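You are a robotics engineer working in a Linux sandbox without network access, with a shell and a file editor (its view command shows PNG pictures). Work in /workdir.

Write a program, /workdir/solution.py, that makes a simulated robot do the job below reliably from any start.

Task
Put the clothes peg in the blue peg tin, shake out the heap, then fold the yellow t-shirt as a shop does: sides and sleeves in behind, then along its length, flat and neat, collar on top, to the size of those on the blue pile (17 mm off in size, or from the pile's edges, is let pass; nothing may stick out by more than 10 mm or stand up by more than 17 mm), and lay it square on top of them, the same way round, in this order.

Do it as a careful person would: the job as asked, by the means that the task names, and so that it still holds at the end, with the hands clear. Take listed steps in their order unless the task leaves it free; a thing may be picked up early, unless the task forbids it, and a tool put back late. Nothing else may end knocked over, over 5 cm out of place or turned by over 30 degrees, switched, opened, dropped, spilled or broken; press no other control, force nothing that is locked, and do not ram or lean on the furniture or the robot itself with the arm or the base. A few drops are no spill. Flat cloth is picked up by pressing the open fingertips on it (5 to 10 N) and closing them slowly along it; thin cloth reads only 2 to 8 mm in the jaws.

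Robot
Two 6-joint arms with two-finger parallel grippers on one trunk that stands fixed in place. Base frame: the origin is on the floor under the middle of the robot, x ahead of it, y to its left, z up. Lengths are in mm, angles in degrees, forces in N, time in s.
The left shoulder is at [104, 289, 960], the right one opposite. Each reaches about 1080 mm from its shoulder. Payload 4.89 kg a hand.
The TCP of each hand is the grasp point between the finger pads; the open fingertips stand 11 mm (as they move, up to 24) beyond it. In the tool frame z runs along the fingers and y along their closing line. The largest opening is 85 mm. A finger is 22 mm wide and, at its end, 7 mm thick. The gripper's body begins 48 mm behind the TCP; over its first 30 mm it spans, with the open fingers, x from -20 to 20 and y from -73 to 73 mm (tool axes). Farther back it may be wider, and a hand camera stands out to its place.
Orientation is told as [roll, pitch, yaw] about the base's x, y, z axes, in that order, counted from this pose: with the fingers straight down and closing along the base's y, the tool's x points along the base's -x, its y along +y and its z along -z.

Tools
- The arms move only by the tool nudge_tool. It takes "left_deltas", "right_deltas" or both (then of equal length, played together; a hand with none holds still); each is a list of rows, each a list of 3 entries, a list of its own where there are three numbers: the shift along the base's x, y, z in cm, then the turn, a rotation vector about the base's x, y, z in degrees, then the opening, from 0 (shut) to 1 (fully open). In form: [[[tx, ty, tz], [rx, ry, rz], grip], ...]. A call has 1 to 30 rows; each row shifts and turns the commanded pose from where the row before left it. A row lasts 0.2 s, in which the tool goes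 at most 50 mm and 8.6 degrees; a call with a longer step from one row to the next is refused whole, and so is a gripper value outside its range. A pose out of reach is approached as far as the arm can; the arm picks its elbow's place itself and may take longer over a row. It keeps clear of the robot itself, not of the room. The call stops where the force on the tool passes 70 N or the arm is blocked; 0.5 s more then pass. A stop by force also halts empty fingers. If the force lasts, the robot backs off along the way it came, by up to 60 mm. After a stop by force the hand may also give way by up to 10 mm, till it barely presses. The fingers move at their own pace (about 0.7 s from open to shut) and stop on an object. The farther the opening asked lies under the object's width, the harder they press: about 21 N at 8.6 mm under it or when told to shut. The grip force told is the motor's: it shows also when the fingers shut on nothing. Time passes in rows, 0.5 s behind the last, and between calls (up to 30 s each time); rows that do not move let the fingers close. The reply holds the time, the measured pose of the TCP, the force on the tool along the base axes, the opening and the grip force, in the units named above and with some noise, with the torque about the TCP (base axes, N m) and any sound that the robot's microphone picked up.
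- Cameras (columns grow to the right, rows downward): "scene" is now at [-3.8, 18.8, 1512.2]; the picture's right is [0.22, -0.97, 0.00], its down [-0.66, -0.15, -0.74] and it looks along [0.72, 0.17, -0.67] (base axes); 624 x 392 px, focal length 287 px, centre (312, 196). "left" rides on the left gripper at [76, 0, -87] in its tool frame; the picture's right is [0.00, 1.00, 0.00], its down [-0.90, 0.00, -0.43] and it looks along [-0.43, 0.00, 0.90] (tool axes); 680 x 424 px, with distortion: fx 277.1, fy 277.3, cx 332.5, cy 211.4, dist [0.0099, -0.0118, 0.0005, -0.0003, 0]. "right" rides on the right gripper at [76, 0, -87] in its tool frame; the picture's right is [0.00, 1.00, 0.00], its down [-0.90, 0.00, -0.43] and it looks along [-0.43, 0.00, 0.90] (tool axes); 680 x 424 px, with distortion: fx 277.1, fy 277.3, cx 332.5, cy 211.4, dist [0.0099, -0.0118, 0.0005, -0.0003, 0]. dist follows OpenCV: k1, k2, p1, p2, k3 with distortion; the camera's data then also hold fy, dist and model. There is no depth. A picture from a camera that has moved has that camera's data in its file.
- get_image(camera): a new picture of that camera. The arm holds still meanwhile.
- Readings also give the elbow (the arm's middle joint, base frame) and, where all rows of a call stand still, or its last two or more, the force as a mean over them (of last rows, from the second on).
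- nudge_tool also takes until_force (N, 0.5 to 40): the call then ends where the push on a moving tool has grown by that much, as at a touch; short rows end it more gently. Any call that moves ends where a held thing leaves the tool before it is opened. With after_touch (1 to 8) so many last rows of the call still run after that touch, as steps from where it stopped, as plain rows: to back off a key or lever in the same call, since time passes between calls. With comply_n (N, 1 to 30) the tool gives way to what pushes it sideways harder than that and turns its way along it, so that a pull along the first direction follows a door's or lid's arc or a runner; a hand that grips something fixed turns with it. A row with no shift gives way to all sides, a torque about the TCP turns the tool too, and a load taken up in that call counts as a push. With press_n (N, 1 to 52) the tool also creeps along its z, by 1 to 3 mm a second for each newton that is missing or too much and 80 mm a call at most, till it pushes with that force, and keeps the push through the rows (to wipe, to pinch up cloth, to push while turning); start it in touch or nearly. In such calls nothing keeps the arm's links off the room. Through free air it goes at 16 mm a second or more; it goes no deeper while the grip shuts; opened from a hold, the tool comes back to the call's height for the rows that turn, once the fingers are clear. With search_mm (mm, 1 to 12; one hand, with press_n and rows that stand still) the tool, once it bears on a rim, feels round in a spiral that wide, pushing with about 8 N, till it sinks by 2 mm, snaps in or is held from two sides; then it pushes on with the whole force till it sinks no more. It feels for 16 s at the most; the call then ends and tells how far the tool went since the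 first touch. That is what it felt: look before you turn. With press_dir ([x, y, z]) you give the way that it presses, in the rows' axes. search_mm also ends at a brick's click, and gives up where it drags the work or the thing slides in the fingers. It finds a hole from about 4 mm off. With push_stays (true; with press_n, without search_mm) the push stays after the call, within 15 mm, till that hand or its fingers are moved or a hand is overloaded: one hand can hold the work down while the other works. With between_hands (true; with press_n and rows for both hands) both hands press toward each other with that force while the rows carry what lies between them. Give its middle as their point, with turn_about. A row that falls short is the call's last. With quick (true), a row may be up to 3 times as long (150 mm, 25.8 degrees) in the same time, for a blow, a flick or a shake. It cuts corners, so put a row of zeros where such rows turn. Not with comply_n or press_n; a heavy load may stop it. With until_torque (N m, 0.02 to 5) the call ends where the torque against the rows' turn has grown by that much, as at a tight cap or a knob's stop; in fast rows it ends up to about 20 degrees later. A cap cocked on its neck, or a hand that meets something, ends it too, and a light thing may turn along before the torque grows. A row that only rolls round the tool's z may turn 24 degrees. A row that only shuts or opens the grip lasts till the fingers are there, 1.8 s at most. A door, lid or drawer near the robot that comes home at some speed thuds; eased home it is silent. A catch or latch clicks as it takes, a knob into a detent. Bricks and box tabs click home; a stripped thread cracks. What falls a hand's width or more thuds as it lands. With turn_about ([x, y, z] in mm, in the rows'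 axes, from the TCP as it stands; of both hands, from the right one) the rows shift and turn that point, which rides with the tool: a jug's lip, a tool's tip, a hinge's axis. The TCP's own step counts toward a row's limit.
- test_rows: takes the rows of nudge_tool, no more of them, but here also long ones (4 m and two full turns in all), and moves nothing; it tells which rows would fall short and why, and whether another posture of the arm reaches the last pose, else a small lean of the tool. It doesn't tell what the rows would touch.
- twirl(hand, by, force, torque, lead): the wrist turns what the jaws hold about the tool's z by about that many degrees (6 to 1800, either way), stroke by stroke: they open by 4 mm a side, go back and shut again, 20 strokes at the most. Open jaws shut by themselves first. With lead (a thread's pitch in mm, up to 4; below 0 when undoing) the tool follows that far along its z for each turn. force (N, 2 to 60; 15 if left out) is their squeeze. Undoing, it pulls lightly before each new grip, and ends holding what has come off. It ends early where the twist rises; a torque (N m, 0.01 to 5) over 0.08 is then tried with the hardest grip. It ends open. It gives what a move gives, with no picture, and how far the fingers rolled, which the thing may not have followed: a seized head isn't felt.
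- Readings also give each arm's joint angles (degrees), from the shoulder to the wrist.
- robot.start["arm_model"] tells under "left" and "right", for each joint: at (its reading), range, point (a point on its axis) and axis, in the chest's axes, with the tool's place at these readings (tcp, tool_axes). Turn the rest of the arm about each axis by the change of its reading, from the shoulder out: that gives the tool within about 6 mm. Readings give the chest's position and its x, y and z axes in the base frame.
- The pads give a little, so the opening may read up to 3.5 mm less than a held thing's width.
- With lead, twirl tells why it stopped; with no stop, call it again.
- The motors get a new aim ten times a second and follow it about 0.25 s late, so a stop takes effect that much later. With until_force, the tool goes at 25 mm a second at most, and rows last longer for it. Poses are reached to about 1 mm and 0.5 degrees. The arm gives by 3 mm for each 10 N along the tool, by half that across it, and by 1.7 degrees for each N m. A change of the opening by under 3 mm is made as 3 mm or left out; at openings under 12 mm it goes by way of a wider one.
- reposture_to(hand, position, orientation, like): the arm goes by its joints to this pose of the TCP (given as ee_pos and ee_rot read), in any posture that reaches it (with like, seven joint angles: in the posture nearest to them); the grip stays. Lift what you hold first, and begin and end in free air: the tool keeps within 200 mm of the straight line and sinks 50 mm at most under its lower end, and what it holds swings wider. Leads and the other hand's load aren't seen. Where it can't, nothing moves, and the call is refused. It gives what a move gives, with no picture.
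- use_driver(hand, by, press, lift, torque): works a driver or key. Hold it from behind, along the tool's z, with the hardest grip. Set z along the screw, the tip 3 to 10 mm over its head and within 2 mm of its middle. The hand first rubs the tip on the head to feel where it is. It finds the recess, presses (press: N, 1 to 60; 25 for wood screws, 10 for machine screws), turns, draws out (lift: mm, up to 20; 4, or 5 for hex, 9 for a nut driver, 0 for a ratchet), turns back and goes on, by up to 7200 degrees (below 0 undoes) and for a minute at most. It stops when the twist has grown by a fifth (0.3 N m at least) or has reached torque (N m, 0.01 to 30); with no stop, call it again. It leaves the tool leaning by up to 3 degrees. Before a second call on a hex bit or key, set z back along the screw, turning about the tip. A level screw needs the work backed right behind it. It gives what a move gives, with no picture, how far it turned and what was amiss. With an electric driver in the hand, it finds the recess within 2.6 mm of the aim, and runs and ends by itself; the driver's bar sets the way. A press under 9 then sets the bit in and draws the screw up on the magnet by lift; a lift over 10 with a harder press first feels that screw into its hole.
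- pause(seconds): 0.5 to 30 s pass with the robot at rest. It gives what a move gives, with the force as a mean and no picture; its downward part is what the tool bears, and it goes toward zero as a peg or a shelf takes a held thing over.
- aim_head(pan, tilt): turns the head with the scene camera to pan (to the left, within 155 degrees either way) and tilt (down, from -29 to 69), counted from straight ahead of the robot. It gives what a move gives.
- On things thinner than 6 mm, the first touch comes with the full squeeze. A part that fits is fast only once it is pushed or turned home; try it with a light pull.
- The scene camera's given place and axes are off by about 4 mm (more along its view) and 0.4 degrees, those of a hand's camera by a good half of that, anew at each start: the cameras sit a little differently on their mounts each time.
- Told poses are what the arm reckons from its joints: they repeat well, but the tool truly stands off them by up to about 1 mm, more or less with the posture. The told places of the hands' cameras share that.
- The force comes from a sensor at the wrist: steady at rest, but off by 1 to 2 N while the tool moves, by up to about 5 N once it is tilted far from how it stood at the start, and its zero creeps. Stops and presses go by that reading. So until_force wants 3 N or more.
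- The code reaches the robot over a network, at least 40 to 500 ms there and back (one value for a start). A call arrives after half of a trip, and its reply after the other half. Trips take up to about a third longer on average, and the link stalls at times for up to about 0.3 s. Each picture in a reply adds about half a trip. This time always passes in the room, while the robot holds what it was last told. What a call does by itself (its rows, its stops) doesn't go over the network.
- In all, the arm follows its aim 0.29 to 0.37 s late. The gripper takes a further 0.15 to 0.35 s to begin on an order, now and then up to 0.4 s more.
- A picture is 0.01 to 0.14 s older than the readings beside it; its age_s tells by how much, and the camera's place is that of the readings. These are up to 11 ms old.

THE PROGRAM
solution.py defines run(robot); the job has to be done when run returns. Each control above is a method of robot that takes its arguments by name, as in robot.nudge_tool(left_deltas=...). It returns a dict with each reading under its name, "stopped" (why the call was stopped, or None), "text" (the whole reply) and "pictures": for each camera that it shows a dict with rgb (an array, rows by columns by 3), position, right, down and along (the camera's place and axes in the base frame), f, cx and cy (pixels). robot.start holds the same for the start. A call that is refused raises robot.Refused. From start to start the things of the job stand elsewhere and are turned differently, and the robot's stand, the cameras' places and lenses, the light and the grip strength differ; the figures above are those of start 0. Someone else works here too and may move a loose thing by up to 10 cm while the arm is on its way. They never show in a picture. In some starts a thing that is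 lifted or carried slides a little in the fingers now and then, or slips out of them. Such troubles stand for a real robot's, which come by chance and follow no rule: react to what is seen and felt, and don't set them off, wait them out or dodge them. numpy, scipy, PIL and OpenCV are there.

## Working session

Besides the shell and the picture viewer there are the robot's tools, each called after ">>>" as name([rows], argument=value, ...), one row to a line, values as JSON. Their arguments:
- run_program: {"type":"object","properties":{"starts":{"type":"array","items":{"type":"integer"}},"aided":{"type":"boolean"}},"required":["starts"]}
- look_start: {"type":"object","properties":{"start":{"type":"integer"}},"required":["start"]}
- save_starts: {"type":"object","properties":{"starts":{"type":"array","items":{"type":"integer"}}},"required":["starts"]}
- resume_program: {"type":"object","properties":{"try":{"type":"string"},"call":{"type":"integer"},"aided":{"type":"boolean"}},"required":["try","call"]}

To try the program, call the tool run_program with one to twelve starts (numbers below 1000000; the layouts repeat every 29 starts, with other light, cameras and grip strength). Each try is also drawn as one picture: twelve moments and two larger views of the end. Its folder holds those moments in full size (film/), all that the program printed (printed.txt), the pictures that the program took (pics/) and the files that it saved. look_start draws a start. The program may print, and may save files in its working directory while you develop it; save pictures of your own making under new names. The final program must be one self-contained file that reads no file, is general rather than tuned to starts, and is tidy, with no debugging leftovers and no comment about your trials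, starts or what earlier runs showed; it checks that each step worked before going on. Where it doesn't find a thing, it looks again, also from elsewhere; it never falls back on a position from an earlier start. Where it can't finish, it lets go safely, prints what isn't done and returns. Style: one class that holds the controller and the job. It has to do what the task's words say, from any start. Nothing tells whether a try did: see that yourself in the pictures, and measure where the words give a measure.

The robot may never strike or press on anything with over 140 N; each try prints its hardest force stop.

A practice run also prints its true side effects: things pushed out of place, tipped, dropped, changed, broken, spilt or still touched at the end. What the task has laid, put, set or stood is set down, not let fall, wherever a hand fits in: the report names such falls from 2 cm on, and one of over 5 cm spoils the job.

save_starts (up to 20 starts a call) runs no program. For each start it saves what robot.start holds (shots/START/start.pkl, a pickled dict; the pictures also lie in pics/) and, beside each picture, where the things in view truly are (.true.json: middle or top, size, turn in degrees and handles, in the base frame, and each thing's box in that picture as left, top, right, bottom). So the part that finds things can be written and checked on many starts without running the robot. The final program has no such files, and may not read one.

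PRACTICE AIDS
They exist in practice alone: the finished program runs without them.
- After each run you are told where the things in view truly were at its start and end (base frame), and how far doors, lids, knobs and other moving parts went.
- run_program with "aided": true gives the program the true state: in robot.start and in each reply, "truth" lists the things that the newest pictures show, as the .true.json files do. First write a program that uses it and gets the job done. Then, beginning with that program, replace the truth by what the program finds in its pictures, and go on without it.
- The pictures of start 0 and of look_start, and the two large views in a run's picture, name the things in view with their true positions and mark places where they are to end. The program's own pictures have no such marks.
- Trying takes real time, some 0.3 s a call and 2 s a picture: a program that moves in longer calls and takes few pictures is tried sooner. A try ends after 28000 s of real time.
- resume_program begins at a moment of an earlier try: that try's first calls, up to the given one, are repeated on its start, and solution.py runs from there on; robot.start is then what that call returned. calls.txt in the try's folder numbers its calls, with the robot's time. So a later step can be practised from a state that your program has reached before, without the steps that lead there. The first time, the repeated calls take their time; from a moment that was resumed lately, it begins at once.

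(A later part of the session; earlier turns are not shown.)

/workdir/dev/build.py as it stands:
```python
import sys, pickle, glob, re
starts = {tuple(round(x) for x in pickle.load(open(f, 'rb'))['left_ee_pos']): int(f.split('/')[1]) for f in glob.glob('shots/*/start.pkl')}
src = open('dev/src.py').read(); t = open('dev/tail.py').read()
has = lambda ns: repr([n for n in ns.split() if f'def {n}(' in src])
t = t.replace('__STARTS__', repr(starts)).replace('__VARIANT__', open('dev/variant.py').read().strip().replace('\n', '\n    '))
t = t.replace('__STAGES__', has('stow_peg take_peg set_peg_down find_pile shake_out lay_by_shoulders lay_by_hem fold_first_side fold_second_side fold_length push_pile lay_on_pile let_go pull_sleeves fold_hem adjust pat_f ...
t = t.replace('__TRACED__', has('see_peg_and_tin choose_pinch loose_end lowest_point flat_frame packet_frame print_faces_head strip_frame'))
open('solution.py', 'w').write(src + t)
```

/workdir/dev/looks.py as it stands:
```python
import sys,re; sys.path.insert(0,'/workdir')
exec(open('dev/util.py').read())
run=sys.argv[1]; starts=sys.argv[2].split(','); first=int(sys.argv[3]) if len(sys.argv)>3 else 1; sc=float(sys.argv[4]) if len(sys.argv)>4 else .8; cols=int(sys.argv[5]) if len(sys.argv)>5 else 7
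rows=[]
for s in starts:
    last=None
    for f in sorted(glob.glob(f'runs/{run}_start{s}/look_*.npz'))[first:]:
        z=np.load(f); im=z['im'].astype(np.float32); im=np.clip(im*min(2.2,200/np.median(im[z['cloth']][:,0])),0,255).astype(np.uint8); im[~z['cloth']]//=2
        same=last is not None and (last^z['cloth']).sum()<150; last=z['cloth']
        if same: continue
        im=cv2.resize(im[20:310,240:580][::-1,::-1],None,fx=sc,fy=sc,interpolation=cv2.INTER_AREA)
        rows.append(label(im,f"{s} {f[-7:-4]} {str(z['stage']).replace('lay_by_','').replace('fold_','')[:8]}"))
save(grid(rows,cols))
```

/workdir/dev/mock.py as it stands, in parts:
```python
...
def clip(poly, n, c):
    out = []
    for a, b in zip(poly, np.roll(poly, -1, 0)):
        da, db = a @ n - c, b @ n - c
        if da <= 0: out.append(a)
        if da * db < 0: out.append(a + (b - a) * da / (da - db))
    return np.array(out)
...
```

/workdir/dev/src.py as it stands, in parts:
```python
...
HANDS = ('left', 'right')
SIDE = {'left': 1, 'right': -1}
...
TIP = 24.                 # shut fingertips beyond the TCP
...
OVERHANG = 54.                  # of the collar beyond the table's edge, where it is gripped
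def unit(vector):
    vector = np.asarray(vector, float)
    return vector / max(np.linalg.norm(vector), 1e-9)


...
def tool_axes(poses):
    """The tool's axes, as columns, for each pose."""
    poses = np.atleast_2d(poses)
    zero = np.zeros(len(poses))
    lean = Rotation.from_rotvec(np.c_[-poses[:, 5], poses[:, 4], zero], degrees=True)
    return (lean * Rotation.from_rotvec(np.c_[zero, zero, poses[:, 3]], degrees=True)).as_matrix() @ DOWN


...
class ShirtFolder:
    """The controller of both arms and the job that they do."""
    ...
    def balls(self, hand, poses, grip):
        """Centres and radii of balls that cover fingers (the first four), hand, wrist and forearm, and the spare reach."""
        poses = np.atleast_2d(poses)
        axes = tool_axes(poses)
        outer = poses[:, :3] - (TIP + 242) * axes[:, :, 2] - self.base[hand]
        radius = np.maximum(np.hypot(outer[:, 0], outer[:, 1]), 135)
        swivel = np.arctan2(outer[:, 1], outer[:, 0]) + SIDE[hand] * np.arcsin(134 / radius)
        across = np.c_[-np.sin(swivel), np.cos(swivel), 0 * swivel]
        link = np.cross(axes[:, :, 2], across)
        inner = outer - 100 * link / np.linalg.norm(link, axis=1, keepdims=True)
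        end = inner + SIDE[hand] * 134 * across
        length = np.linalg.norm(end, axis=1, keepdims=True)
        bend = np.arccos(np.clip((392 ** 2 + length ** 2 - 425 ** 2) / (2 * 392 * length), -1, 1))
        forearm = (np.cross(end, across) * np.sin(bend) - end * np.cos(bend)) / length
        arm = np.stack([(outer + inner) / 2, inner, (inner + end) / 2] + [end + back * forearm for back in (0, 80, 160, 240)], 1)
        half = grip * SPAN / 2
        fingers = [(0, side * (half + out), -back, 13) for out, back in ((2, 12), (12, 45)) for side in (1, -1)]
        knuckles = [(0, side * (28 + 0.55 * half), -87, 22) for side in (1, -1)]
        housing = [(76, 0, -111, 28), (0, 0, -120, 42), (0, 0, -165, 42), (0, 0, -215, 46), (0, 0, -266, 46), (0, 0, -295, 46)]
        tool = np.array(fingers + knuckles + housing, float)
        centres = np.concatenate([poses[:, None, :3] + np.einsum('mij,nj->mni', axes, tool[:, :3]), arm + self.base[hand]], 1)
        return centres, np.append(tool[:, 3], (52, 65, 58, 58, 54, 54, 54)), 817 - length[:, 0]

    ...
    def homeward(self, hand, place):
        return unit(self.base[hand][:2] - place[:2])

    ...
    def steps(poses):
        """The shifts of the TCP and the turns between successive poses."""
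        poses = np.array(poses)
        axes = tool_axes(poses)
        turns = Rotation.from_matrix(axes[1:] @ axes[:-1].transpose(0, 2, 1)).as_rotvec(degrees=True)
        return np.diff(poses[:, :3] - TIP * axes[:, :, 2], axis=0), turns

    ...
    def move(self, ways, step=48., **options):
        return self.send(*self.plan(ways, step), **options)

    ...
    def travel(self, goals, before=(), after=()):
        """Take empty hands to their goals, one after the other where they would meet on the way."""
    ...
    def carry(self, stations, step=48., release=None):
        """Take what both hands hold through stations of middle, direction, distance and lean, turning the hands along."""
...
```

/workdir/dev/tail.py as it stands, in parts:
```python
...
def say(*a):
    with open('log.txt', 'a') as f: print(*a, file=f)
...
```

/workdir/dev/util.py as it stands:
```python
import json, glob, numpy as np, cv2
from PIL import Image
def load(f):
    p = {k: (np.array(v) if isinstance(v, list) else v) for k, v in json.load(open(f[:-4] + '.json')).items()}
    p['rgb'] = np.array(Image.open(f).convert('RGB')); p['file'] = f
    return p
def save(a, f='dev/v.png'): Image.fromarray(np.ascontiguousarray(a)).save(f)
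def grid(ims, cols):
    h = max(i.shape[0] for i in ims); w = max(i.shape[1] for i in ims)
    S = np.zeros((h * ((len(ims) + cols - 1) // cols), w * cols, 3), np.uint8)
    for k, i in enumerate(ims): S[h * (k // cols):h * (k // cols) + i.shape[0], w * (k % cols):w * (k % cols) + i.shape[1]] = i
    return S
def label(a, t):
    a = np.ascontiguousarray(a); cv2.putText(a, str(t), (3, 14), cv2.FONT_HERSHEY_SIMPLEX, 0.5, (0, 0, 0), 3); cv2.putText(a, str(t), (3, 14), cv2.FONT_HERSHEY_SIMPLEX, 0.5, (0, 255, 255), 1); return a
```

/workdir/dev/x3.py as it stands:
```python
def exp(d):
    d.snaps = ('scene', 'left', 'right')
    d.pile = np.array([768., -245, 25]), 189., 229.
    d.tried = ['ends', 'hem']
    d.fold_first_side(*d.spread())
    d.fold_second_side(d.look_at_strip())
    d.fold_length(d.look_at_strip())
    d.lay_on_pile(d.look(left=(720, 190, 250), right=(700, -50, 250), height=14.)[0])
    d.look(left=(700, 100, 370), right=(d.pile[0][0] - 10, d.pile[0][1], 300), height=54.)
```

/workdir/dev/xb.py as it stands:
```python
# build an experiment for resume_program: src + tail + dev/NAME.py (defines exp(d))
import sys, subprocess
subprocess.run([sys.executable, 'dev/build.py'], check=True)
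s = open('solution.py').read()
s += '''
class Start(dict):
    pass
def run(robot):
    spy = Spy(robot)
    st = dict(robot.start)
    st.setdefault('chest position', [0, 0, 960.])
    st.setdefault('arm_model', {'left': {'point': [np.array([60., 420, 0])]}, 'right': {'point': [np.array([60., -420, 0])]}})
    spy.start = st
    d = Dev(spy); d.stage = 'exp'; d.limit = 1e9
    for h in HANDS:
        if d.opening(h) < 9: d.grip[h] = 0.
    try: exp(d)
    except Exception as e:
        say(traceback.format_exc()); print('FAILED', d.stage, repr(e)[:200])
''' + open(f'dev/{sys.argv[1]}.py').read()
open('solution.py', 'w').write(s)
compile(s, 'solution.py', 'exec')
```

```bash
cd /workdir; cat > dev/t10.py <<'EOF'
import pickle, numpy as np, sys
s = pickle.load(open('shots/4/start.pkl','rb'))
sys.path.insert(0,'dev')
from src import *
class R: start = s
F = ShirtFolder(R)
np.set_printoptions(precision=0, suppress=True, linewidth=200)
F.grip = dict(left=0., right=0.)
F.pose = {'left': np.array([790,336,1120,90.2,0,0]), 'right': np.array([790,-56,1120,90.2,0,0])}
for h in HANDS: F.pose[h][4:] = 40*F.homeward(h,F.pose[h])
def send(poses, grips, **k):
    for i in range(len(poses['left'])):
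        (l,lr,ls),(r,rr,rs) = (F.balls(h,poses[h][i],0) for h in HANDS)
        g = np.linalg.norm(l[0][:,None]-r[0][None],axis=-1)-lr[:,None]-rr
        a,b = np.unravel_index(g.argmin(), g.shape)
        print(i, poses['left'][i], poses['right'][i], round(g.min()), a, b, l[0][a], r[0][b], ls, rs)
F.send = send
distance = 386
end = np.array([F.edge + 40 - OVERHANG + distance / 2, -5.])
profile = ((345, 355), (345, 335), (300, 300), (150, 160), (20, 34), (0, 14))
F.carry([((*(end + (0, back)), F.table + up), 0., distance, 0.) for back, up in profile], 32.)
EOF
python dev/t10.py
```

```text
0 [ 790.  336. 1120.   90.  -40.    5.] [ 790.  -56. 1120.   90.  -36.  -18.] 289 6 7 [ 717.  268. 1211.] [ 721.  -90. 1212.] [259.] [188.]
1 [ 798.  340. 1119.   88.  -33.    4.] [ 781.  -49. 1119.   88.  -30.  -15.] 280 6 7 [ 734.  272. 1215.] [ 722.  -79. 1220.] [222.] [162.]
2 [ 806.  345. 1119.   85.  -26.    3.] [ 772.  -43. 1119.   85.  -24.  -12.] 272 6 7 [ 750.  275. 1219.] [ 724.  -67. 1226.] [184.] [135.]
3 [ 814.  349. 1118.   83.  -20.    2.] [ 764.  -36. 1118.   83.  -18.   -9.] 265 6 7 [ 767.  278. 1222.] [ 727.  -54. 1231.] [145.] [107.]
4 [ 822.  353. 1117.   80.  -13.    2.] [ 755.  -29. 1117.   80.  -12.   -6.] 257 6 7 [ 784.  281. 1224.] [ 730.  -41. 1234.] [105.] [78.]
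5 [ 830.  358. 1117.   78.   -7.    1.] [ 746.  -22. 1117.   78.   -6.   -3.] 251 6 7 [ 801.  285. 1226.] [ 734.  -28. 1236.] [65.] [48.]
6 [ 838.  362. 1116.   75.    0.    0.] [ 737.  -16. 1116.   75.    0.   -2.] 249 6 7 [ 819.  289. 1227.] [ 737.  -20. 1236.] [26.] [24.]
7 [ 853.  367. 1114.   70.   -2.    0.] [ 721.    2. 1114.   70.    0.    0.] 241 6 7 [ 824.  295. 1224.] [ 721.    2. 1234.] [24.] [24.]
8 [ 868.  371. 1113.   65.   -4.    0.] [ 705.   20. 1113.   65.    0.    0.] 232 13 10 [ 751.  360. 1371.] [ 705.   20. 1379.] [22.] [28.]
9 [ 883.  376. 1112.   60.   -6.    0.] [ 688.   38. 1112.   60.    0.    0.] 223 13 10 [ 757.  364. 1366.] [ 688.   38. 1378.] [20.] [31.]
10 [ 896.  376. 1110.   55.   -8.    0.] [ 674.   59. 1110.   55.    0.    0.] 207 13 10 [ 760.  365. 1360.] [ 674.   59. 1376.] [20.] [31.]
11 [ 908.  377. 1109.   50.  -10.    4.] [ 660.   81. 1109.   50.    0.    0.] 208 13 10 [ 765.  382. 1354.] [ 660.   81. 1375.] [20.] [29.]
12 [ 921.  378. 1108.   45.  -14.    0.] [ 646.  102. 1108.   45.    0.    0.] 177 13 9 [ 760.  366. 1342.] [ 646.  102. 1322.] [29.] [27.]
13 [ 930.  375. 1106.   40.  -14.    0.] [ 635.  127. 1106.   40.    0.    0.] 162 13 9 [ 770.  364. 1340.] [ 635.  127. 1321.] [21.] [20.]
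14 [ 940.  373. 1105.   35.  -16.    0.] [ 624.  152. 1105.   35.   -2.   -2.] 157 13 9 [ 771.  362. 1333.] [ 617.  144. 1319.] [23.] [27.]
15 [ 949.  370. 1103.   30.  -18.    0.] [ 613.  176. 1103.   30.   -2.   -4.] 149 13 9 [ 773.  360. 1326.] [ 606.  161. 1318.] [25.] [25.]
16 [ 955.  366. 1102.   25.  -18.    0.] [ 606.  203. 1102.   25.   -6.   -4.] 146 13 9 [ 778.  356. 1324.] [ 584.  188. 1315.] [21.] [27.]
17 [ 960.  361. 1101.   20.  -20.    0.] [ 599.  230. 1101.   20.   -6.   -6.] 135 13 9 [ 776.  353. 1316.] [ 577.  207. 1313.] [26.] [21.]
18 [ 966.  357. 1099.   15.  -20.    0.] [ 592.  257. 1099.   15.   -8.   -8.] 132 18 4 [ 537.  462. 1262.] [ 573.  271. 1187.] [21.] [21.]
19 [ 967.  351. 1098.   10.  -20.    0.] [ 590.  284. 1098.   10.   -6.  -14.] 111 18 4 [ 539.  459. 1259.] [ 575.  290. 1188.] [20.] [21.]
20 [ 969.  346. 1096.    5.  -20.    4.] [ 587.  312. 1096.    5.  -12.  -14.] 91 18 4 [ 538.  466. 1259.] [ 566.  318. 1185.] [21.] [20.]
21 [ 970.  340. 1095.    0.  -20.    6.] [ 584.  340. 1095.    0.  -16.  -16.] 71 18 4 [ 539.  468. 1258.] [ 559.  343. 1183.] [20.] [21.]
22 [ 970.  340. 1075.    0.  -20.    0.] [ 584.  340. 1075.    0.  -16.  -14.] 57 18 8 [ 540.  452. 1251.] [ 539.  301. 1229.] [27.] [21.]
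23 [ 970.  318. 1058.    0.  -18.    0.] [ 584.  318. 1058.    0.  -10.  -12.] 61 18 8 [ 551.  439. 1239.] [ 556.  283. 1216.] [22.] [21.]
24 [ 970.  295. 1040.    0.  -18.    0.] [ 584.  295. 1040.    0.   -2.  -12.] 73 18 8 [ 553.  425. 1231.] [ 578.  261. 1201.] [26.] [21.]
25 [ 970.  284. 1030.    0.  -17.    0.] [ 584.  284. 1030.    0.   -4.   -8.] 65 18 8 [ 559.  419. 1224.] [ 573.  261. 1193.] [23.] [23.]
26 [ 970.  274. 1020.    0.  -16.    0.] [ 584.  274. 1020.    0.   -6.   -4.] 55 18 9 [ 565.  413. 1216.] [ 562.  259. 1233.] [21.] [26.]
27 [ 970.  252. 1000.    0.  -16.    0.] [ 584.  252. 1000.    0.    0.   -2.] 56 18 9 [ 567.  400. 1206.] [ 584.  245. 1215.] [24.] [23.]
28 [970. 231. 980.   0. -16.   0.] [584. 231. 980.   0.   0.   0.] 56 18 9 [ 570.  386. 1195.] [ 584.  231. 1195.] [26.] [38.]
29 [970. 209. 960.   0. -14.   2.] [584. 209. 960.   0.   0.   0.] 69 18 9 [ 581.  379. 1178.] [ 584.  209. 1175.] [20.] [61.]
30 [970. 188. 940.   0. -14.   2.] [584. 188. 940.   0.   0.   0.] 78 18 9 [ 585.  365. 1165.] [ 584.  188. 1155.] [21.] [83.]
31 [970. 166. 920.   0. -14.   2.] [584. 166. 920.   0.   0.   0.] 86 18 9 [ 589.  352. 1150.] [ 584.  166. 1135.] [20.] [105.]
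32 [970. 145. 900.   0. -12.  10.] [584. 145. 900.   0.   0.   0.] 117 18 9 [ 594.  361. 1137.] [ 584.  145. 1115.] [20.] [127.]
33 [970. 134. 890.   0. -14.   5.] [584. 134. 890.   0.   0.   0.] 107 18 10 [ 593.  340. 1130.] [ 584.  134. 1156.] [22.] [138.]
34 [970. 123. 879.   0. -16.   0.] [584. 123. 879.   0.   0.   0.] 96 18 10 [ 592.  318. 1121.] [ 584.  123. 1145.] [22.] [148.]
35 [970. 102. 858.   0. -14.   8.] [584. 102. 858.   0.   0.   0.] 122 13 9 [ 811.  155. 1087.] [ 584.  102. 1073.] [22.] [169.]
36 [970.  80. 837.   0. -14.  10.] [584.  80. 837.   0.   0.   0.] 125 13 9 [ 811.  143. 1064.] [ 584.   80. 1052.] [21.] [189.]
37 [970.  69. 826.   0. -17.   5.] [584.  69. 826.   0.   0.   0.] 109 13 9 [ 799.  113. 1049.] [ 584.   69. 1042.] [23.] [199.]
38 [970.  58. 816.   0. -20.   0.] [584.  58. 816.   0.   0.   0.] 94 13 9 [ 788.   83. 1033.] [ 584.   58. 1031.] [23.] [208.]
39 [970.  37. 795.   0. -18.   8.] [584.  37. 795.   0.   0.   0.] 110 13 9 [ 797.   96. 1012.] [ 584.   37. 1010.] [22.] [226.]
40 [970.  15. 774.   0. -18.  12.] [584.  15. 774.   0.   0.   0.] 116 13 9 [798.  93. 986.] [584.  15. 989.] [21.] [244.]
41 [970.   5. 764.   0. -21.   9.] [584.   5. 764.   0.   0.   0.] 102 13 9 [786.  71. 971.] [584.   5. 979.] [22.] [252.]
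42 [970.  -5. 754.   0. -24.   6.] [584.  -5. 754.   0.   0.   0.] 89 13 9 [775.  50. 954.] [584.  -5. 969.] [23.] [259.]
```

```bash
cd /workdir; cat > dev/x4.py <<'EOF'
def exp(d):
    import json
    rng = np.random.default_rng(1)
    R = d.robot._r
    d.travel({'left': dict(at=(780, 330, 1000), yaw=0., lean=(0., 0.), grip=1.), 'right': dict(at=(700, -150, 1000), yaw=0., lean=(0., 0.), grip=1.)})
    d.move({h: [dict(grip=0.)] for h in HANDS})
    out = []
    def gaps(P):
        (l, lr, ls), (r, rr, rs) = (d.balls(h, P[h], 0.) for h in HANDS)
        g = np.linalg.norm(l[0][:, None] - r[0][None], axis=-1) - lr[:, None] - rr
        a, b = np.unravel_index(g.argmin(), g.shape)
        return g.min(), unit(l[0][a] - r[0][b]), ls[0], rs[0]
    while len(out) < 260:
        z = rng.uniform(850, 1200)
        y = rng.uniform(-250, 350)
        P = {'left': np.array([rng.uniform(650, 1000), y + rng.uniform(-50, 350), z + rng.normal(0, 30), rng.uniform(-90, 90), *rng.normal((-12, 0), 15)]),
             'right': np.array([rng.uniform(540, 850), y + rng.uniform(-200, 50), z + rng.normal(0, 30), rng.uniform(-90, 90), *rng.normal((-8, -8), 15)])}
        g, way, ls, rs = gaps(P)
        if not 130 < g < 170 or min(ls, rs) < 25: continue
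        mover = HANDS[rng.integers(2)]
        way = -SIDE[mover] * unit(way + rng.normal(0, .3, 3))
        poses = {h: np.array([d.pose[h]] + [P[h] + (h == mover) * np.r_[k * 7 * way, 0, 0, 0] for k in range(29)]) for h in HANDS}
        if d.balls(mover, poses[mover][-1], 0.)[2][0] < 12: continue
        rows = {}
        for h in HANDS:
            shifts, turns = d.steps(poses[h])
            rows[h + '_deltas'] = [[(s / 10).tolist(), t.tolist(), 0.] for s, t in zip(shifts, turns)]
        try: r = R.test_rows(**rows)
        except R.Refused as e: say('refused', e); out.append(None); continue
        out.append(dict(poses={h: poses[h].tolist() for h in HANDS}, text=r['text']))
        if len(out) < 4: say(r['text'])
    json.dump(out, open('probe.json', 'w'))
    # the path that was blocked, empty-handed
    d.travel({'left': dict(at=(790, 336, 1120), yaw=90., lean=40., grip=0.), 'right': dict(at=(790, -56, 1120), yaw=90., lean=40., grip=0.)})
    d.holding = set()
    end = np.array([777., -5.])
    send = d.send
    def s2(poses, grips, **k):
        rows = {}
        for h in HANDS:
            shifts, turns = d.steps(poses[h][:31])
            rows[h + '_deltas'] = [[(s / 10).tolist(), t.tolist(), 0.] for s, t in zip(shifts, turns)]
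        say(R.test_rows(**rows)['text'])
        try: send(poses, grips, **k)
        finally: say(d.reading['text'])
    d.send = s2
    d.carry([((*(end + (0, back)), d.table + up), 0., 386., 0.) for back, up in ((345, 355), (345, 335), (300, 300), (150, 160))], 32.)
EOF
python dev/xb.py x4
```

```text
(no output)
```

>>> run_program(starts=[4], aided=true)

```text
start 4: the program ran to its end; ended at 99 s after 265 calls; force stops 0; side effects: none; picture: runs/017_start4/film.png
truly, at the start (base frame, mm): clothes peg middle [878.0, 439.0, 745.0], turned -75.0 degrees; peg tin top [920.0, 540.0, 744.0], turned -90.0 degrees; yellow t-shirt middle [813.0, 54.0, 772.0], its own corners (two of the hem, then the upper outer ends) [[734.0, 50.0, 741.0], [806.0, 59.0, 741.0], [862.0, -44.0, 741.0], [758.0, 131.0, 741.0]], the middle of its top edge [897.0, 32.0, 745.0], 20% lying open; folded blue t-shirt middle [768.0, -245.0, 771.0], turned -65.0 degrees; folded blue t-shirt middle [775.0, -239.0, 750.0], turned -67.0 degrees
truly, at the end (base frame, mm): clothes peg middle [878.0, 439.0, 745.0], turned -75.0 degrees; peg tin top [920.0, 540.0, 744.0], turned -90.0 degrees; yellow t-shirt middle [813.0, 54.0, 772.0], its own corners (two of the hem, then the upper outer ends) [[734.0, 50.0, 741.0], [806.0, 59.0, 741.0], [862.0, -44.0, 741.0], [758.0, 131.0, 741.0]], the middle of its top edge [897.0, 32.0, 745.0], 20% lying open; blue peg tin middle [920.0, 540.0, 755.0], turned -90.0 degrees; red napkin middle [1131.0, 476.0, 758.0], its own corners [[1149.0, 469.0, 748.0], [1183.0, 395.0, 750.0], [1109.0, 361.0, 741.0], [1029.0, 578.0, 741.0]], 33% lying open
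FAILED exp RuntimeError('a move was cut short: out of reach')
```

```bash
cd /workdir; cut -c1-900 runs/017_start4/log.txt | head -70
```

```text
n=1 t=2.6 real=2 rows=[5, 5] [] stop=None L [779.4, 330.9, 1025.2] F[0.0, 1.3, -0.1] o=85.3 R [699.9, -148.8, 1025.6] F[0.4, 0.0, -0.6] o=85.3 
n=2 t=5.6 real=5 rows=[1, 1] [] stop=None L [779.8, 329.9, 1024.1] F[-0.1, 0.8, -0.2] o=0.0 R [700.1, -149.8, 1024.7] F[0.1, 0.2, -0.2] o=0.0 
left hand would fall short: row 28, 29 (row 28: the arm would meet the other arm; short by 10.0 mm and 0.0 degrees; another posture of the arm reaches the last pose)
every row is in reach
every row is in reach
n=3 t=93.3 real=166 rows=[13, 13] [] stop=None L [774.6, 337.6, 1138.6] F[-1.8, 0.4, 1.0] o=0.0 R [776.1, -62.3, 1138.8] F[-0.8, -0.9, -0.7] o=0.0 
left hand would fall short: row 21 (row 21: the arm would meet the other arm; short by 4.0 mm and 3.0 degrees; another posture of the arm reaches the last pose)
right hand would fall short: row 20, 21 (row 20: the arm would meet the other arm; short by 8.0 mm and 2.0 degrees; another posture of the arm reaches the last pose)
n=4 t=98.7 real=174 rows=[30, 30] [] stop=None L [960.1, 347.8, 1119.1] F[-1.3, 0.8, 1.0] o=0.0 R [582.6, 299.0, 1120.0] F[-0.2, -0.3, 0.3] o=0.0 right hand out of reach, approached as far as the arm can: row 20 (row 20: the arm would meet the other arm; short by 8.0 mm and 2.0 degrees)
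    LAG left 281
    LAG right 254
time_s: 98.7
left_ee_pos: [960.1, 347.8, 1119.1]
left_ee_rot: [-5.9, -19.7, 6.0]
left_wrist_force: [-1.3, 0.8, 1.0]
left_torque: [-0.1, -0.08, -0.02]
left_opening: 0.0
left_grip_force: 27.2
left_joint angles: [-5.5, 51.2, 0.0, 26.2, 97.2, 84.3, 0.5]
left_elbow: [389.9, 445.0, 1226.0]
right_ee_pos: [582.6, 299.0, 1120.0]
right_ee_rot: [12.9, -11.4, 5.1]
right_wrist_force: [-0.2, -0.3, 0.3]
right_torque: [0.06, -0.06, -0.01]
right_opening: 0.0
right_grip_force: 30.0
right_joint angles: [44.5, 51.0, 0.0, 25.0, 93.0, 87.1, 38.5]
right_elbow: [291.1, -183.0, 1228.1]
right hand out of reach, approached as far as the arm can: row 20 (row 20: the arm would meet the other arm; short by 8.0 mm and 2.0 degrees)
left joints allow a turn about the tool's z of: [170.0, -170.0]
right joints allow a turn about the tool's z of: [0.0, -210.0]
chest position: [-0.1, 0.2, 960.2]
chest axes: [[1.0, 0.0001, 0.0002], [-0.0001, 1.0, -0.0001], [-0.0002, 0.0001, 1.0]]
head pan, tilt: [12.0, 41.7]
Traceback (most recent call last):
  File "solution.py", line 1023, in run
    try: exp(d)
         ~~~^^^
  File "solution.py", line 1072, in exp
    d.carry([((*(end + (0, back)), d.table + up), 0., 386., 0.) for back, up in ((345, 355), (345, 335), (300, 300), (150, 160))], 32.)
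    ~~~~~~~^^^^^^^^^^^^^^^^^^^^^^^^^^^^^^^^^^^^^^^^^^^^^^^^^^^^^^^^^^^^^^^^^^^^^^^^^^^^^^^^^^^^^^^^^^^^^^^^^^^^^^^^^^^^^^^^^^^^^^^^^^^^
  File "solution.py", line 599, in carry
    self.move(ways, step)
    ~~~~~~~~~^^^^^^^^^^^^
  File "solution.py", line 402, in move
    return self.send(*self.plan(ways, step), **options)
           ~~~~~~~~~^^^^^^^^^^^^^^^^^^^^^^^^^^^^^^^^^^^
  File "solution.py", line 1069, in s2
    try: send(poses, grips, **k)
         ~~~~^^^^^^^^^^^^^^^^^^^
  File "solution.py", line 975, in send
    try: return super().send(poses, grips, **k)
                ~~~~~~~~~~~~^^^^^^^^^^^^^^^^^^^
  File "solution.py", line 398, in send
    raise RuntimeError('a move was cut short: %s' % (self.reading['stopped'] or 'out of reach'))
RuntimeError: a move was cut short: out of reach
```

```bash
cd /workdir; cat > dev/t11.py <<'EOF'
import pickle, numpy as np, sys, json, re
s = pickle.load(open('shots/4/start.pkl','rb'))
sys.path.insert(0,'dev')
from src import *
class R: start = s
F = ShirtFolder(R)
np.set_printoptions(precision=0, suppress=True, linewidth=200)
D = [x for x in json.load(open('runs/017_start4/probe.json')) if x]
def joints(hand, pose):
    axes = tool_axes(pose)[0]
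    outer = pose[:3] - (TIP + 242) * axes[:, 2] - F.base[hand]
    radius = max(np.hypot(*outer[:2]), 135)
    sw = np.arctan2(outer[1], outer[0]) + SIDE[hand] * np.arcsin(134 / radius)
    across = np.array([-np.sin(sw), np.cos(sw), 0])
    link = unit(np.cross(axes[:, 2], across))
    inner = outer - 100 * link
    end = inner + SIDE[hand] * 134 * across
    L = np.linalg.norm(end)
    bend = np.arccos(np.clip((392 ** 2 + L ** 2 - 425 ** 2) / (2 * 392 * L), -1, 1))
    fore = (np.cross(end, across) * np.sin(bend) - end * np.cos(bend)) / L
    elbow = end + 392 * fore
    b = F.base[hand]
    return dict(tip=pose[:3], outer=outer + b, inner=inner + b, end=end + b, elbow=elbow + b, elbow_in=elbow + b - SIDE[hand] * 138 * across, shoulder=b - SIDE[hand] * 138 * across, axes=axes, across=across)
if __name__ == '__main__':
    rows = []
    for x in D:
        ns = [int(n) for n in re.findall(r'\(row (\d+): the arm would meet', x['text'])]
        if 'short' in x['text'] and not ns: print('OTHER', x['text'][:150]); continue
        n = min(ns) if ns else 29
        P = {h: np.array(x['poses'][h][n]) for h in HANDS}
        (l,lr,ls),(r,rr,rs) = (F.balls(h,P[h],0) for h in HANDS)
        g = np.linalg.norm(l[0][:,None]-r[0][None],axis=-1)-lr[:,None]-rr
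        a,b = np.unravel_index(g.argmin(), g.shape)
        J = {h: joints(h, P[h]) for h in HANDS}
        e1 = (np.linalg.norm(r[0] - J['left']['elbow_in'], axis=1) - rr); e2 = (np.linalg.norm(l[0] - J['right']['elbow_in'], axis=1) - lr)
        rows.append((bool(ns), n, g.min(), a, b, e1.min(), e1.argmin(), e2.min(), e2.argmin()))
    rows = np.array(rows)
    hit = rows[rows[:,0] > 0]; free = rows[rows[:,0] == 0]
    print(len(hit), len(free)); print(hit[np.argsort(-hit[:,2])][:70]); print('free'); print(np.percentile(free[:,2],[0,10,50,90]), np.sort(free[:,5])[:10], np.sort(free[:,7])[:10])
EOF
python dev/t11.py
```

```text
57 203
[[  1.   1. 156.  18.  11.  88.  11. 612.  18.]
 [  1.   1. 146.  18.   9.  53.  11. 643.  18.]
 [  1.  14. 122.  18.  10.  80.  11. 604.  18.]
 [  1.  16.  87.  17.   6.  64.  11. 603.  18.]
 [  1.  22.   6.  10.   4. 391.  13. 467.  13.]
 [  1.  26.   4.  10.   7. 368.  13. 490.  13.]
 [  1.  22.   1.   9.   4. 365.  13. 502.  13.]
 [  1.  27.  -1.  13.   4. 252.  13. 542.  18.]
 [  1.  28.  -1.  12.   7. 322.  13. 552.  18.]
 [  1.  28.  -1.  13.   8. 270.  13. 527.  18.]
 [  1.  27.  -2.  13.   4. 185.  13. 546.  18.]
 [  1.  28.  -3.   9.   7. 337.  13. 456.  13.]
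 [  1.  22.  -5.  13.   4. 149.  13. 544.  18.]
 [  1.  27.  -5.  13.   4. 215.  13. 536.  18.]
 [  1.  28.  -6.  13.   7. 241.  13. 583.  18.]
 [  1.  23.  -6.  13.   8. 278.  13. 523.  18.]
 [  1.  27.  -8.   0.   7. 469.  13. 370.  13.]
 [  1.  23.  -8.  13.   7. 371.  13. 505.  13.]
 [  1.  25.  -9.   6.  10. 381.  13. 351.  13.]
 [  1.  26. -10.  13.   4. 336.  13. 541.  13.]
 [  1.  28. -11.  13.   8. 299.  13. 499.  13.]
 [  1.  26. -12.  13.   8. 172.  13. 537.  13.]
 [  1.  29. -12.  13.   8. 222.  13. 544.  13.]
 [  1.  29. -13.   9.   7. 371.  13. 369.  13.]
 [  1.  28. -13.  12.   9. 320.  13. 479.  13.]
 [  1.  29. -13.  11.  11. 402.  13. 387.  13.]
 [  1.  25. -13.  12.   6. 273.  13. 524.  13.]
 [  1.  26. -14.  11.   6. 438.  13. 451.  13.]
 [  1.  26. -14.  11.  10. 370.  13. 405.  13.]
 [  1.  26. -15.   9.   7. 337.  13. 435.  13.]
 [  1.  28. -15.  13.   4. 292.  13. 556.  18.]
 [  1.  27. -16.  13.   9. 332.  13. 468.  13.]
 [  1.  26. -16.  11.  10. 357.  13. 433.  13.]
 [  1.  27. -18.  13.   4. 297.  13. 542.  13.]
 [  1.  26. -18.  10.   9. 351.  13. 397.  13.]
 [  1.  24. -18.  11.  11. 377.  13. 423.  13.]
 [  1.  26. -18.   9.  11. 404.  13. 384.  13.]
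 [  1.  26. -19.  13.   4. 327.  13. 506.  13.]
 [  1.  27. -19.   8.   8. 353.  13. 421.  13.]
 [  1.  29. -20.  13.   9. 247.  13. 521.  13.]
 [  1.  24. -21.   6.   1. 442.  13. 400.  13.]
 [  1.  28. -21.  13.   8. 233.  13. 513.  18.]
 [  1.  29. -22.  12.  11. 379.  13. 408.  13.]
 [  1.  29. -24.  13.   9. 231.  13. 470.  18.]
 [  1.  27. -24.  13.   7. 287.  13. 532.  13.]
 [  1.  28. -25.  13.   0. 288.  13. 557.  13.]
 [  1.  28. -25.  13.   6. 298.  13. 537.  13.]
 [  1.  29. -27.  13.  10. 303.  11. 473.  13.]
 [  1.  28. -28.  13.   9. 315.  13. 464.  13.]
 [  1.  28. -31.   5.   6. 438.  13. 331.  13.]
 [  1.  29. -33.   7.   8. 441.  13. 348.  13.]
 [  1.  28. -34.   9.  13. 478.  13. 279.  13.]
 [  1.  29. -34.  10.  13. 465.  13. 287.  13.]
 [  1.  29. -34.  13.   9. 293.  13. 454.  13.]
 [  1.  26. -35.  13.   9. 235.  13. 494.  13.]
 [  1.  26. -39.  13.  11. 302.  13. 459.  13.]
 [  1.  28. -39.   6.   7. 308.  13. 461.  13.]]
free
[-52. -23.   1.  49.] [133. 151. 155. 157. 163. 170. 193. 198. 200. 200.] [210. 235. 270. 282. 292. 295. 301. 309. 313. 321.]
```

```bash
cd /workdir; python - <<'EOF'
s = open('dev/src.py').read()
s = s.replace("""        arm = np.stack([(outer + inner) / 2, inner, (inner + end) / 2] + [end + back * forearm for back in (0, 80, 160, 240)], 1)
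""", """        elbow = inner + 392 * forearm
        arm = np.stack([(outer + inner) / 2, inner, (inner + end) / 2, elbow] + [end + back * forearm for back in (0, 80, 160, 240)], 1)
""").replace("(52, 65, 58, 58, 54, 54, 54)), 817", "(52, 65, 58, 100, 58, 54, 54, 54)), 817")
s = s.replace("OVERHANG + distance / 2, -5.])", "OVERHANG + distance / 2, -45.])")
s = s.replace("cover fingers (the first four), hand, wrist and forearm,", "cover fingers (the first four), hand, wrist, elbow and forearm,")
open('dev/src.py', 'w').write(s)
EOF
python dev/t11.py | head -8; python dev/t10.py | sed -n 15,32p;  sed -i 's/distance \/ 2, -5\./distance \/ 2, -45./' dev/t10.py; python dev/t10.py | sed -n 15,32p
```

```text
57 203
[[  1.  22.   6.  10.   4. 319.  15. 319.  15.]
 [  1.  26.   4.  10.   7. 368.  13. 377.  15.]
 [  1.  22.   1.   9.   4. 365.  13. 382.  15.]
 [  1.  27.  -1.  13.   4. 252.  13. 327.  15.]
 [  1.  28.  -1.  12.   7. 322.  13. 369.  15.]
 [  1.  28.  -1.  13.   8. 270.  13. 318.  15.]
 [  1.  27.  -2.  13.   4. 185.  13. 322.  15.]
14 [ 940.  373. 1105.   35.  -16.    0.] [ 624.  152. 1105.   35.   -2.   -2.] 138 15 13 [ 392.  321. 1240.] [ 534.   84. 1366.] [23.] [27.]
15 [ 949.  370. 1103.   30.  -18.    0.] [ 613.  176. 1103.   30.   -2.   -4.] 117 15 6 [ 392.  320. 1240.] [ 544.  131. 1209.] [25.] [25.]
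16 [ 955.  366. 1102.   25.  -18.    0.] [ 606.  203. 1102.   25.   -6.   -4.] 75 15 6 [ 399.  319. 1231.] [ 526.  163. 1203.] [21.] [27.]
17 [ 960.  361. 1101.   20.  -20.    0.] [ 599.  230. 1101.   20.   -6.   -6.] 51 15 6 [ 394.  317. 1237.] [ 517.  193. 1200.] [26.] [21.]
18 [ 966.  357. 1099.   15.  -20.    0.] [ 592.  257. 1099.   15.   -8.   -8.] 15 15 6 [ 401.  315. 1228.] [ 504.  222. 1195.] [21.] [21.]
19 [ 967.  355. 1099.   14.  -20.    0.] [ 591.  266. 1099.   14.   -5.  -12.] 15 15 6 [ 401.  315. 1227.] [ 509.  226. 1197.] [21.] [20.]
20 [ 967.  353. 1098.   12.  -20.    0.] [ 590.  275. 1098.   12.   -1.  -16.] 15 15 6 [ 402.  314. 1226.] [ 514.  230. 1199.] [20.] [20.]
21 [ 967.  351. 1098.   10.  -20.    0.] [ 590.  284. 1098.   10.    2.  -20.] 15 15 6 [ 402.  313. 1225.] [ 518.  233. 1200.] [20.] [20.]
22 [ 968.  348. 1097.    8.  -23.    0.] [ 588.  298. 1097.    8.   -4.  -18.] 13 15 6 [ 386.  311. 1244.] [ 505.  255. 1194.] [34.] [22.]
23 [ 969.  346. 1096.    5.  -26.    0.] [ 587.  312. 1096.    5.  -10.  -16.] 14 15 13 [ 373.  309. 1258.] [ 473.  173. 1317.] [48.] [23.]
24 [ 969.  343. 1096.    3.  -26.    0.] [ 585.  326. 1096.    3.   -6.  -21.] 16 15 6 [ 374.  308. 1257.] [ 499.  284. 1190.] [47.] [22.]
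25 [ 970.  340. 1095.    0.  -26.    0.] [ 584.  340. 1095.    0.   -2.  -26.] 18 15 6 [ 374.  307. 1256.] [ 504.  292. 1192.] [47.] [22.]
26 [ 970.  340. 1075.    0.  -24.    0.] [ 584.  340. 1075.    0.   -2.  -24.] 17 15 6 [ 381.  307. 1249.] [ 504.  295. 1174.] [46.] [22.]
27 [ 970.  318. 1058.    0.  -22.    2.] [ 584.  318. 1058.    0.   -2.  -18.] 14 15 6 [ 387.  302. 1239.] [ 504.  283. 1160.] [42.] [22.]
28 [ 970.  295. 1040.    0.  -20.    4.] [ 584.  295. 1040.    0.    0.  -14.] 14 15 6 [ 394.  297. 1228.] [ 508.  268. 1148.] [38.] [23.]
29 [ 970.  274. 1020.    0.  -18.    6.] [ 584.  274. 1020.    0.    2.  -10.] 16 15 6 [ 402.  292. 1216.] [ 512.  254. 1132.] [35.] [25.]
30 [ 970.  252. 1000.    0.  -16.    6.] [ 584.  252. 1000.    0.    4.   -6.] 15 15 6 [ 410.  283. 1200.] [ 516.  240. 1115.] [29.] [26.]
31 [970. 231. 980.   0. -14.   8.] [584. 231. 980.   0.   4.  -4.] 15 15 13 [ 418.  278. 1185.] [ 526.  148. 1246.] [24.] [41.]
14 [ 930.  353. 1106.   40.  -14.    0.] [ 635.  105. 1106.   40.    0.    0.] 165 13 9 [ 769.  345. 1340.] [ 635.  105. 1321.] [20.] [33.]
15 [ 940.  348. 1105.   35.  -16.    0.] [ 624.  127. 1105.   35.    0.    0.] 148 15 13 [ 392.  311. 1237.] [ 542.   71. 1371.] [22.] [28.]
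16 [ 949.  344. 1103.   30.  -18.    0.] [ 613.  150. 1103.   30.    0.    0.] 125 15 6 [ 391.  310. 1237.] [ 548.  111. 1214.] [24.] [21.]
17 [ 955.  337. 1102.   25.  -18.    4.] [ 606.  174. 1102.   25.   -2.   -2.] 95 15 6 [ 399.  315. 1230.] [ 534.  138. 1209.] [20.] [25.]
18 [ 960.  330. 1101.   20.  -20.    0.] [ 599.  199. 1101.   20.   -2.   -4.] 65 15 6 [ 393.  304. 1232.] [ 524.  165. 1207.] [23.] [21.]
19 [ 966.  323. 1099.   15.  -20.    4.] [ 592.  223. 1099.   15.   -6.   -4.] 30 15 6 [ 400.  309. 1226.] [ 508.  196. 1200.] [20.] [22.]
20 [ 967.  316. 1098.   10.  -20.    8.] [ 590.  249. 1098.   10.   -4.  -10.] 18 15 6 [ 402.  313. 1226.] [ 507.  217. 1199.] [21.] [23.]
21 [ 969.  308. 1096.    5.  -24.    6.] [ 587.  274. 1096.    5.   -6.  -12.] 15 15 6 [ 381.  305. 1247.] [ 500.  245. 1195.] [38.] [22.]
22 [ 969.  304. 1096.    3.  -25.    3.] [ 585.  287. 1096.    3.   -3.  -16.] 16 15 6 [ 377.  298. 1249.] [ 504.  254. 1197.] [40.] [21.]
23 [ 970.  300. 1095.    0.  -26.    0.] [ 584.  300. 1095.    0.    0.  -20.] 18 15 6 [ 374.  292. 1250.] [ 508.  262. 1199.] [42.] [20.]
24 [ 970.  300. 1075.    0.  -24.    0.] [ 584.  300. 1075.    0.    0.  -18.] 17 15 6 [ 380.  292. 1243.] [ 508.  265. 1180.] [41.] [21.]
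25 [ 970.  278. 1058.    0.  -22.    0.] [ 584.  278. 1058.    0.    2.  -14.] 15 15 6 [ 387.  283. 1230.] [ 512.  250. 1168.] [35.] [22.]
26 [ 970.  255. 1040.    0.  -20.    2.] [ 584.  255. 1040.    0.    4.  -10.] 14 15 6 [ 395.  277. 1217.] [ 516.  235. 1154.] [31.] [23.]
27 [ 970.  234. 1020.    0.  -18.    6.] [ 584.  234. 1020.    0.    4.   -4.] 14 15 6 [ 403.  276. 1206.] [ 516.  225. 1136.] [28.] [23.]
28 [ 970.  212. 1000.    0.  -16.    8.] [ 584.  212. 1000.    0.    4.   -2.] 15 15 6 [ 411.  270. 1190.] [ 516.  208. 1116.] [24.] [38.]
29 [970. 191. 980.   0. -16.   4.] [584. 191. 980.   0.   2.  -2.] 18 15 13 [ 412.  253. 1177.] [ 515.  119. 1246.] [21.] [68.]
30 [970. 169. 960.   0. -16.   4.] [584. 169. 960.   0.   2.   0.] 16 15 13 [ 413.  244. 1169.] [ 515.  108. 1229.] [22.] [83.]
31 [970. 148. 940.   0. -16.   4.] [584. 148. 940.   0.   0.   0.] 15 15 13 [ 414.  235. 1158.] [ 504.   87. 1206.] [22.] [112.]
```

```bash
cd /workdir
python dev/xb.py x3; python dev/mock.py 2>&1 | grep -v Warn; sed -n 36,44p runs/016_start4/calls.txt; grep -n "^10[0-4] " runs/016_start4/calls.txt
```

```text
  cv2.fillPoly(im, [np.round(np.c_[project(p, P)] * 16).astype(np.int32)], c, shift=4)
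FAILED lay_on_pile ValueError('a place is out of reach')
0 sim 184 calls 100 cpu 2.7
1 sim 255 calls 136 cpu 3.8
2 sim 228 calls 120 cpu 3.3
3 sim 222 calls 120 cpu 3.1
36 80.3 s get_image
37 80.7 s get_image
38 85.3 s nudge_tool
39 91.6 s nudge_tool
40 95.9 s nudge_tool
41 97.0 s nudge_tool
42 98.4 s nudge_tool
43 99.5 s nudge_tool
44 101.8 s nudge_tool
100:100 252.1 s nudge_tool
101:101 258.3 s nudge_tool
102:102 264.0 s nudge_tool
103:103 264.3 s get_image
104:104 264.8 s get_image
```

>>> resume_program(try="016_start4", call=102, aided=true)

```text
start 4: the program ran to its end; ended at 329 s after 31 calls; force stops 0; side effects: none; picture: runs/018_start4/film.png
truly, at the start (base frame, mm): clothes peg middle [878.0, 439.0, 745.0], turned -75.0 degrees; peg tin top [920.0, 540.0, 744.0], turned -90.0 degrees; yellow t-shirt middle [813.0, 54.0, 772.0], its own corners (two of the hem, then the upper outer ends) [[734.0, 50.0, 741.0], [806.0, 59.0, 741.0], [862.0, -44.0, 741.0], [758.0, 131.0, 741.0]], the middle of its top edge [897.0, 32.0, 745.0], 20% lying open; folded blue t-shirt middle [768.0, -245.0, 771.0], turned -65.0 degrees; folded blue t-shirt middle [775.0, -239.0, 750.0], turned -67.0 degrees
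truly, at the end (base frame, mm): clothes peg middle [917.0, 542.0, 749.0], turned -90.0 degrees; peg tin top [920.0, 540.0, 744.0], turned -90.0 degrees; yellow t-shirt middle [759.0, 45.0, 747.0], its own corners (two of the hem, then the upper outer ends) [[988.0, 125.0, 768.0], [979.0, 25.0, 754.0], [644.0, 101.0, 759.0], [659.0, 16.0, 765.0]], the middle of its top edge [571.0, 38.0, 726.0], 52% lying open; folded blue t-shirt middle [768.0, -245.0, 771.0], turned -65.0 degrees; folded blue t-shirt middle [775.0, -239.0, 750.0], turned -67.0 degrees
FAILED fold_length ValueError('a move was cut short: out of reach')
```

```bash
cd /workdir; grep -v "^  File\|^    [a-z~^]*[.~^(]" runs/018_start4/log.txt | cut -c1-400 | head -70; ls runs/018_start4/pics/*.png; python dev/looks.py 018 4 0 1.5 3
```

```text
n=2 t=266.4 real=2 rows=[1, 1] [] stop=None L [692.6, 310.5, 1134.0] F[-0.1, 0.5, -0.7] o=85.3 R [657.4, 31.1, 1134.1] F[0.0, -0.3, -0.9] o=84.8 
    TRUTH 3 {'camera': 'left'} {'corners': [[648.0, 406.0, 751.0], [618.0, 37.0, 750.0], [1038.0, 68.0, 748.0], [955.0, 406.0, 742.0]], 'top_z': 770.0, 'own_corners': [[955.0, 406.0, 742.0], [648.0, 406.0, 751.0], [618.0, 97.0, 741.0], [1038.0, 68.0, 748.0]], 'lies_open': 0.95, 'neck': [798.0, -15.0, 742.0]}
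    find_hem -> [[[957.2, 409.9], [650.3, 409.1]], 2.67]
    flat_frame -> [800.8, -25.8, -89.4]
== fold_first_side [[800.8, -25.8, -89.4], [[957.2, 409.9], [650.3, 409.1]]] {}
    choose_pinch -> {'left': [709.9, 394.3, 741.0, 90.2, -0.0, 0.0], 'right': [705.9, 13.3, 741.0, 90.2, -0.0, 0.0]}
n=5 t=271.6 real=14 rows=[15, 15] [] stop=None L [710.7, 393.6, 766.6] F[0.4, 0.0, 0.6] o=33.6 R [706.0, 13.7, 765.8] F[0.2, 0.1, 0.6] o=34.4 
n=6 t=277.9 real=62 rows=[3, 3] ['press_n', 'press_dir'] stop=None L [711.0, 393.8, 766.4] F[0.7, 0.5, 7.3] o=6.3 R [706.2, 14.1, 766.2] F[0.6, 0.4, 6.9] o=3.1 
n=7 t=280.9 real=98 rows=[10, 10] [] stop=None L [776.4, 321.3, 1136.7] F[-0.7, -0.1, 0.9] o=3.6 R [773.7, -46.4, 1135.7] F[-0.2, -0.3, -0.8] o=3.1 
n=8 t=282.0 real=111 rows=[1, 1] [] stop=None L [776.0, 327.1, 1136.5] F[-0.5, 0.9, 0.9] o=3.6 R [773.5, -52.4, 1135.9] F[-0.4, -0.2, -0.6] o=3.1 
n=9 t=283.1 real=123 rows=[1, 1] [] stop=None L [776.5, 333.6, 1136.4] F[-0.6, 0.1, 2.1] o=3.6 R [772.8, -58.6, 1135.5] F[-0.2, 0.6, -1.1] o=3.1 
n=10 t=284.2 real=134 rows=[1, 1] [] stop=None L [777.1, 339.4, 1136.3] F[-0.8, -1.5, 2.3] o=3.6 R [773.2, -64.8, 1135.8] F[-0.4, 1.3, -1.1] o=3.1 
n=11 t=286.5 real=158 rows=[7, 7] ['quick'] stop=None L [776.5, 336.3, 1136.4] F[-1.2, 0.3, 2.0] o=3.6 R [773.2, -60.8, 1135.4] F[-0.4, 0.2, -1.1] o=3.1 
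n=12 t=293.8 real=254 rows=[30, 30] [] stop=None L [964.4, 215.0, 1020.9] F[-1.2, 0.5, 0.8] o=3.1 R [584.5, 209.0, 1021.6] F[0.8, -0.1, -1.1] o=3.1 
n=13 t=297.7 real=309 rows=[15, 15] [] stop=None L [961.1, -37.8, 775.3] F[-1.5, 0.6, 2.8] o=3.1 R [583.4, -45.3, 775.5] F[0.5, 0.1, -0.5] o=2.7 
    TRUTH 15 {'camera': 'left'} {'corners': [[559.0, -42.0, 739.0], [988.0, -48.0, 753.0], [991.0, 170.0, 751.0], [658.0, 260.0, 742.0]], 'top_z': 769.0, 'own_corners': [[993.0, 166.0, 742.0], [982.0, 6.0, 755.0], [642.0, 91.0, 760.0], [658.0, 260.0, 742.0]], 'lies_open': 0.7, 'neck': [569.0, 28.0, 727.0]}
n=17 t=301.4 real=332 rows=[3, 3] [] stop=None L [960.7, -57.2, 823.1] F[-0.3, 1.2, 1.1] o=21.2 R [583.2, -65.5, 825.9] F[0.1, 0.5, -0.4] o=20.8 
n=18 t=305.4 real=335 rows=[11, 11] [] stop=None L [776.8, 220.4, 1092.6] F[-0.9, 0.4, -0.2] o=84.8 R [676.7, -1.9, 1090.5] F[0.0, 0.0, -0.3] o=85.3 
    TRUTH 19 {'camera': 'left'} {'corners': [[569.0, -55.0, 744.0], [983.0, -59.0, 754.0], [991.0, 170.0, 751.0], [658.0, 260.0, 742.0]], 'top_z': 765.0, 'own_corners': [[992.0, 166.0, 742.0], [980.0, 11.0, 755.0], [642.0, 92.0, 760.0], [658.0, 260.0, 742.0]], 'lies_open': 0.71, 'neck': [570.0, 28.0, 727.0]}
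== fold_second_side ['#'] {}
    strip_frame -> [570.5, 35.4, 179.5]
    choose_pinch -> {'left': [987.1, 158.1, 744.7, -0.5, -24.0, 0.2], 'right': [697.8, 243.9, 744.7, 14.5, -23.2, -6.0]}
n=21 t=309.6 real=343 rows=[11, 11] [] stop=None L [977.0, 158.4, 767.0] F[-0.6, 0.5, 3.5] o=34.0 R [688.0, 240.4, 767.1] F[-0.9, 0.1, 4.5] o=34.4 
n=22 t=311.7 real=355 rows=[3, 3] ['press_n', 'press_dir'] stop=None L [976.9, 158.0, 767.9] F[-1.1, -0.1, 7.6] o=2.7 R [688.1, 240.6, 767.7] F[0.1, -1.5, 7.6] o=2.7 
n=23 t=316.1 real=385 rows=[13, 13] [] stop=None L [969.1, 122.7, 776.7] F[-0.5, 0.7, 0.7] o=2.7 R [677.3, 41.1, 775.7] F[0.4, -0.4, 1.1] o=2.7 
    TRUTH 25 {'camera': 'left'} {'corners': [[585.0, 131.0, 742.0], [569.0, -44.0, 742.0], [983.0, -46.0, 754.0], [986.0, 126.0, 741.0]], 'top_z': 775.0, 'own_corners': [[985.0, 124.0, 749.0], [979.0, 25.0, 754.0], [646.0, 99.0, 759.0], [662.0, 58.0, 760.0]], 'lies_open': 0.52, 'neck': [571.0, 38.0, 726.0]}
n=27 t=319.4 real=411 rows=[3, 3] [] stop=None L [968.7, 102.9, 826.8] F[-0.1, 0.5, 0.8] o=20.8 R [677.8, 21.0, 825.0] F[-0.6, -0.1, -0.7] o=21.6 
n=28 t=323.0 real=417 rows=[9, 9] [] stop=None L [778.1, 219.8, 1091.4] F[-0.8, 0.9, 0.1] o=84.8 R [676.4, 0.1, 1091.1] F[-0.2, 0.1, -0.1] o=85.3 
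    TRUTH 29 {'camera': 'left'} {'corners': [[590.0, 137.0, 747.0], [569.0, -44.0, 743.0], [983.0, -46.0, 754.0], [987.0, 132.0, 742.0]], 'top_z': 768.0, 'own_corners': [[988.0, 125.0, 768.0], [979.0, 25.0, 754.0], [644.0, 101.0, 759.0], [659.0, 16.0, 765.0]], 'lies_open': 0.52, 'neck': [571.0, 38.0, 726.0]}
== fold_length ['#'] {}
    strip_frame -> [568.0, 40.6, 180.8]
n=31 t=328.6 real=427 rows=[21, 21] [] stop=None L [506.6, 125.4, 864.7] F[-1.1, 0.8, 5.2] o=76.9 R [499.6, -32.0, 860.0] F[-0.3, -1.2, -1.9] o=76.4 left hand out of reach, approached as far as the arm can: row 18 (row 18: joint 4 at its end (1 is at the shoulder); short by 12.0 mm and 5.0 degrees)
    LAG left 135
    LAG right 128
   ERROR fold_length a move was cut short: out of reach
Traceback (most recent call last):
RuntimeError: a move was cut short: out of reach

During handling of the above exception, another exception occurred:

Traceback (most recent call last):
ValueError: a move was cut short: out of reach

runs/018_start4/pics/135_left.png
runs/018_start4/pics/136_right.png
runs/018_start4/pics/148_scene.png
runs/018_start4/pics/149_left.png
runs/018_start4/pics/150_right.png
runs/018_start4/pics/153_left.png
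runs/018_start4/pics/154_right.png
runs/018_start4/pics/159_scene.png
runs/018_start4/pics/160_left.png
runs/018_start4/pics/161_right.png
runs/018_start4/pics/164_left.png
runs/018_start4/pics/165_right.png
```

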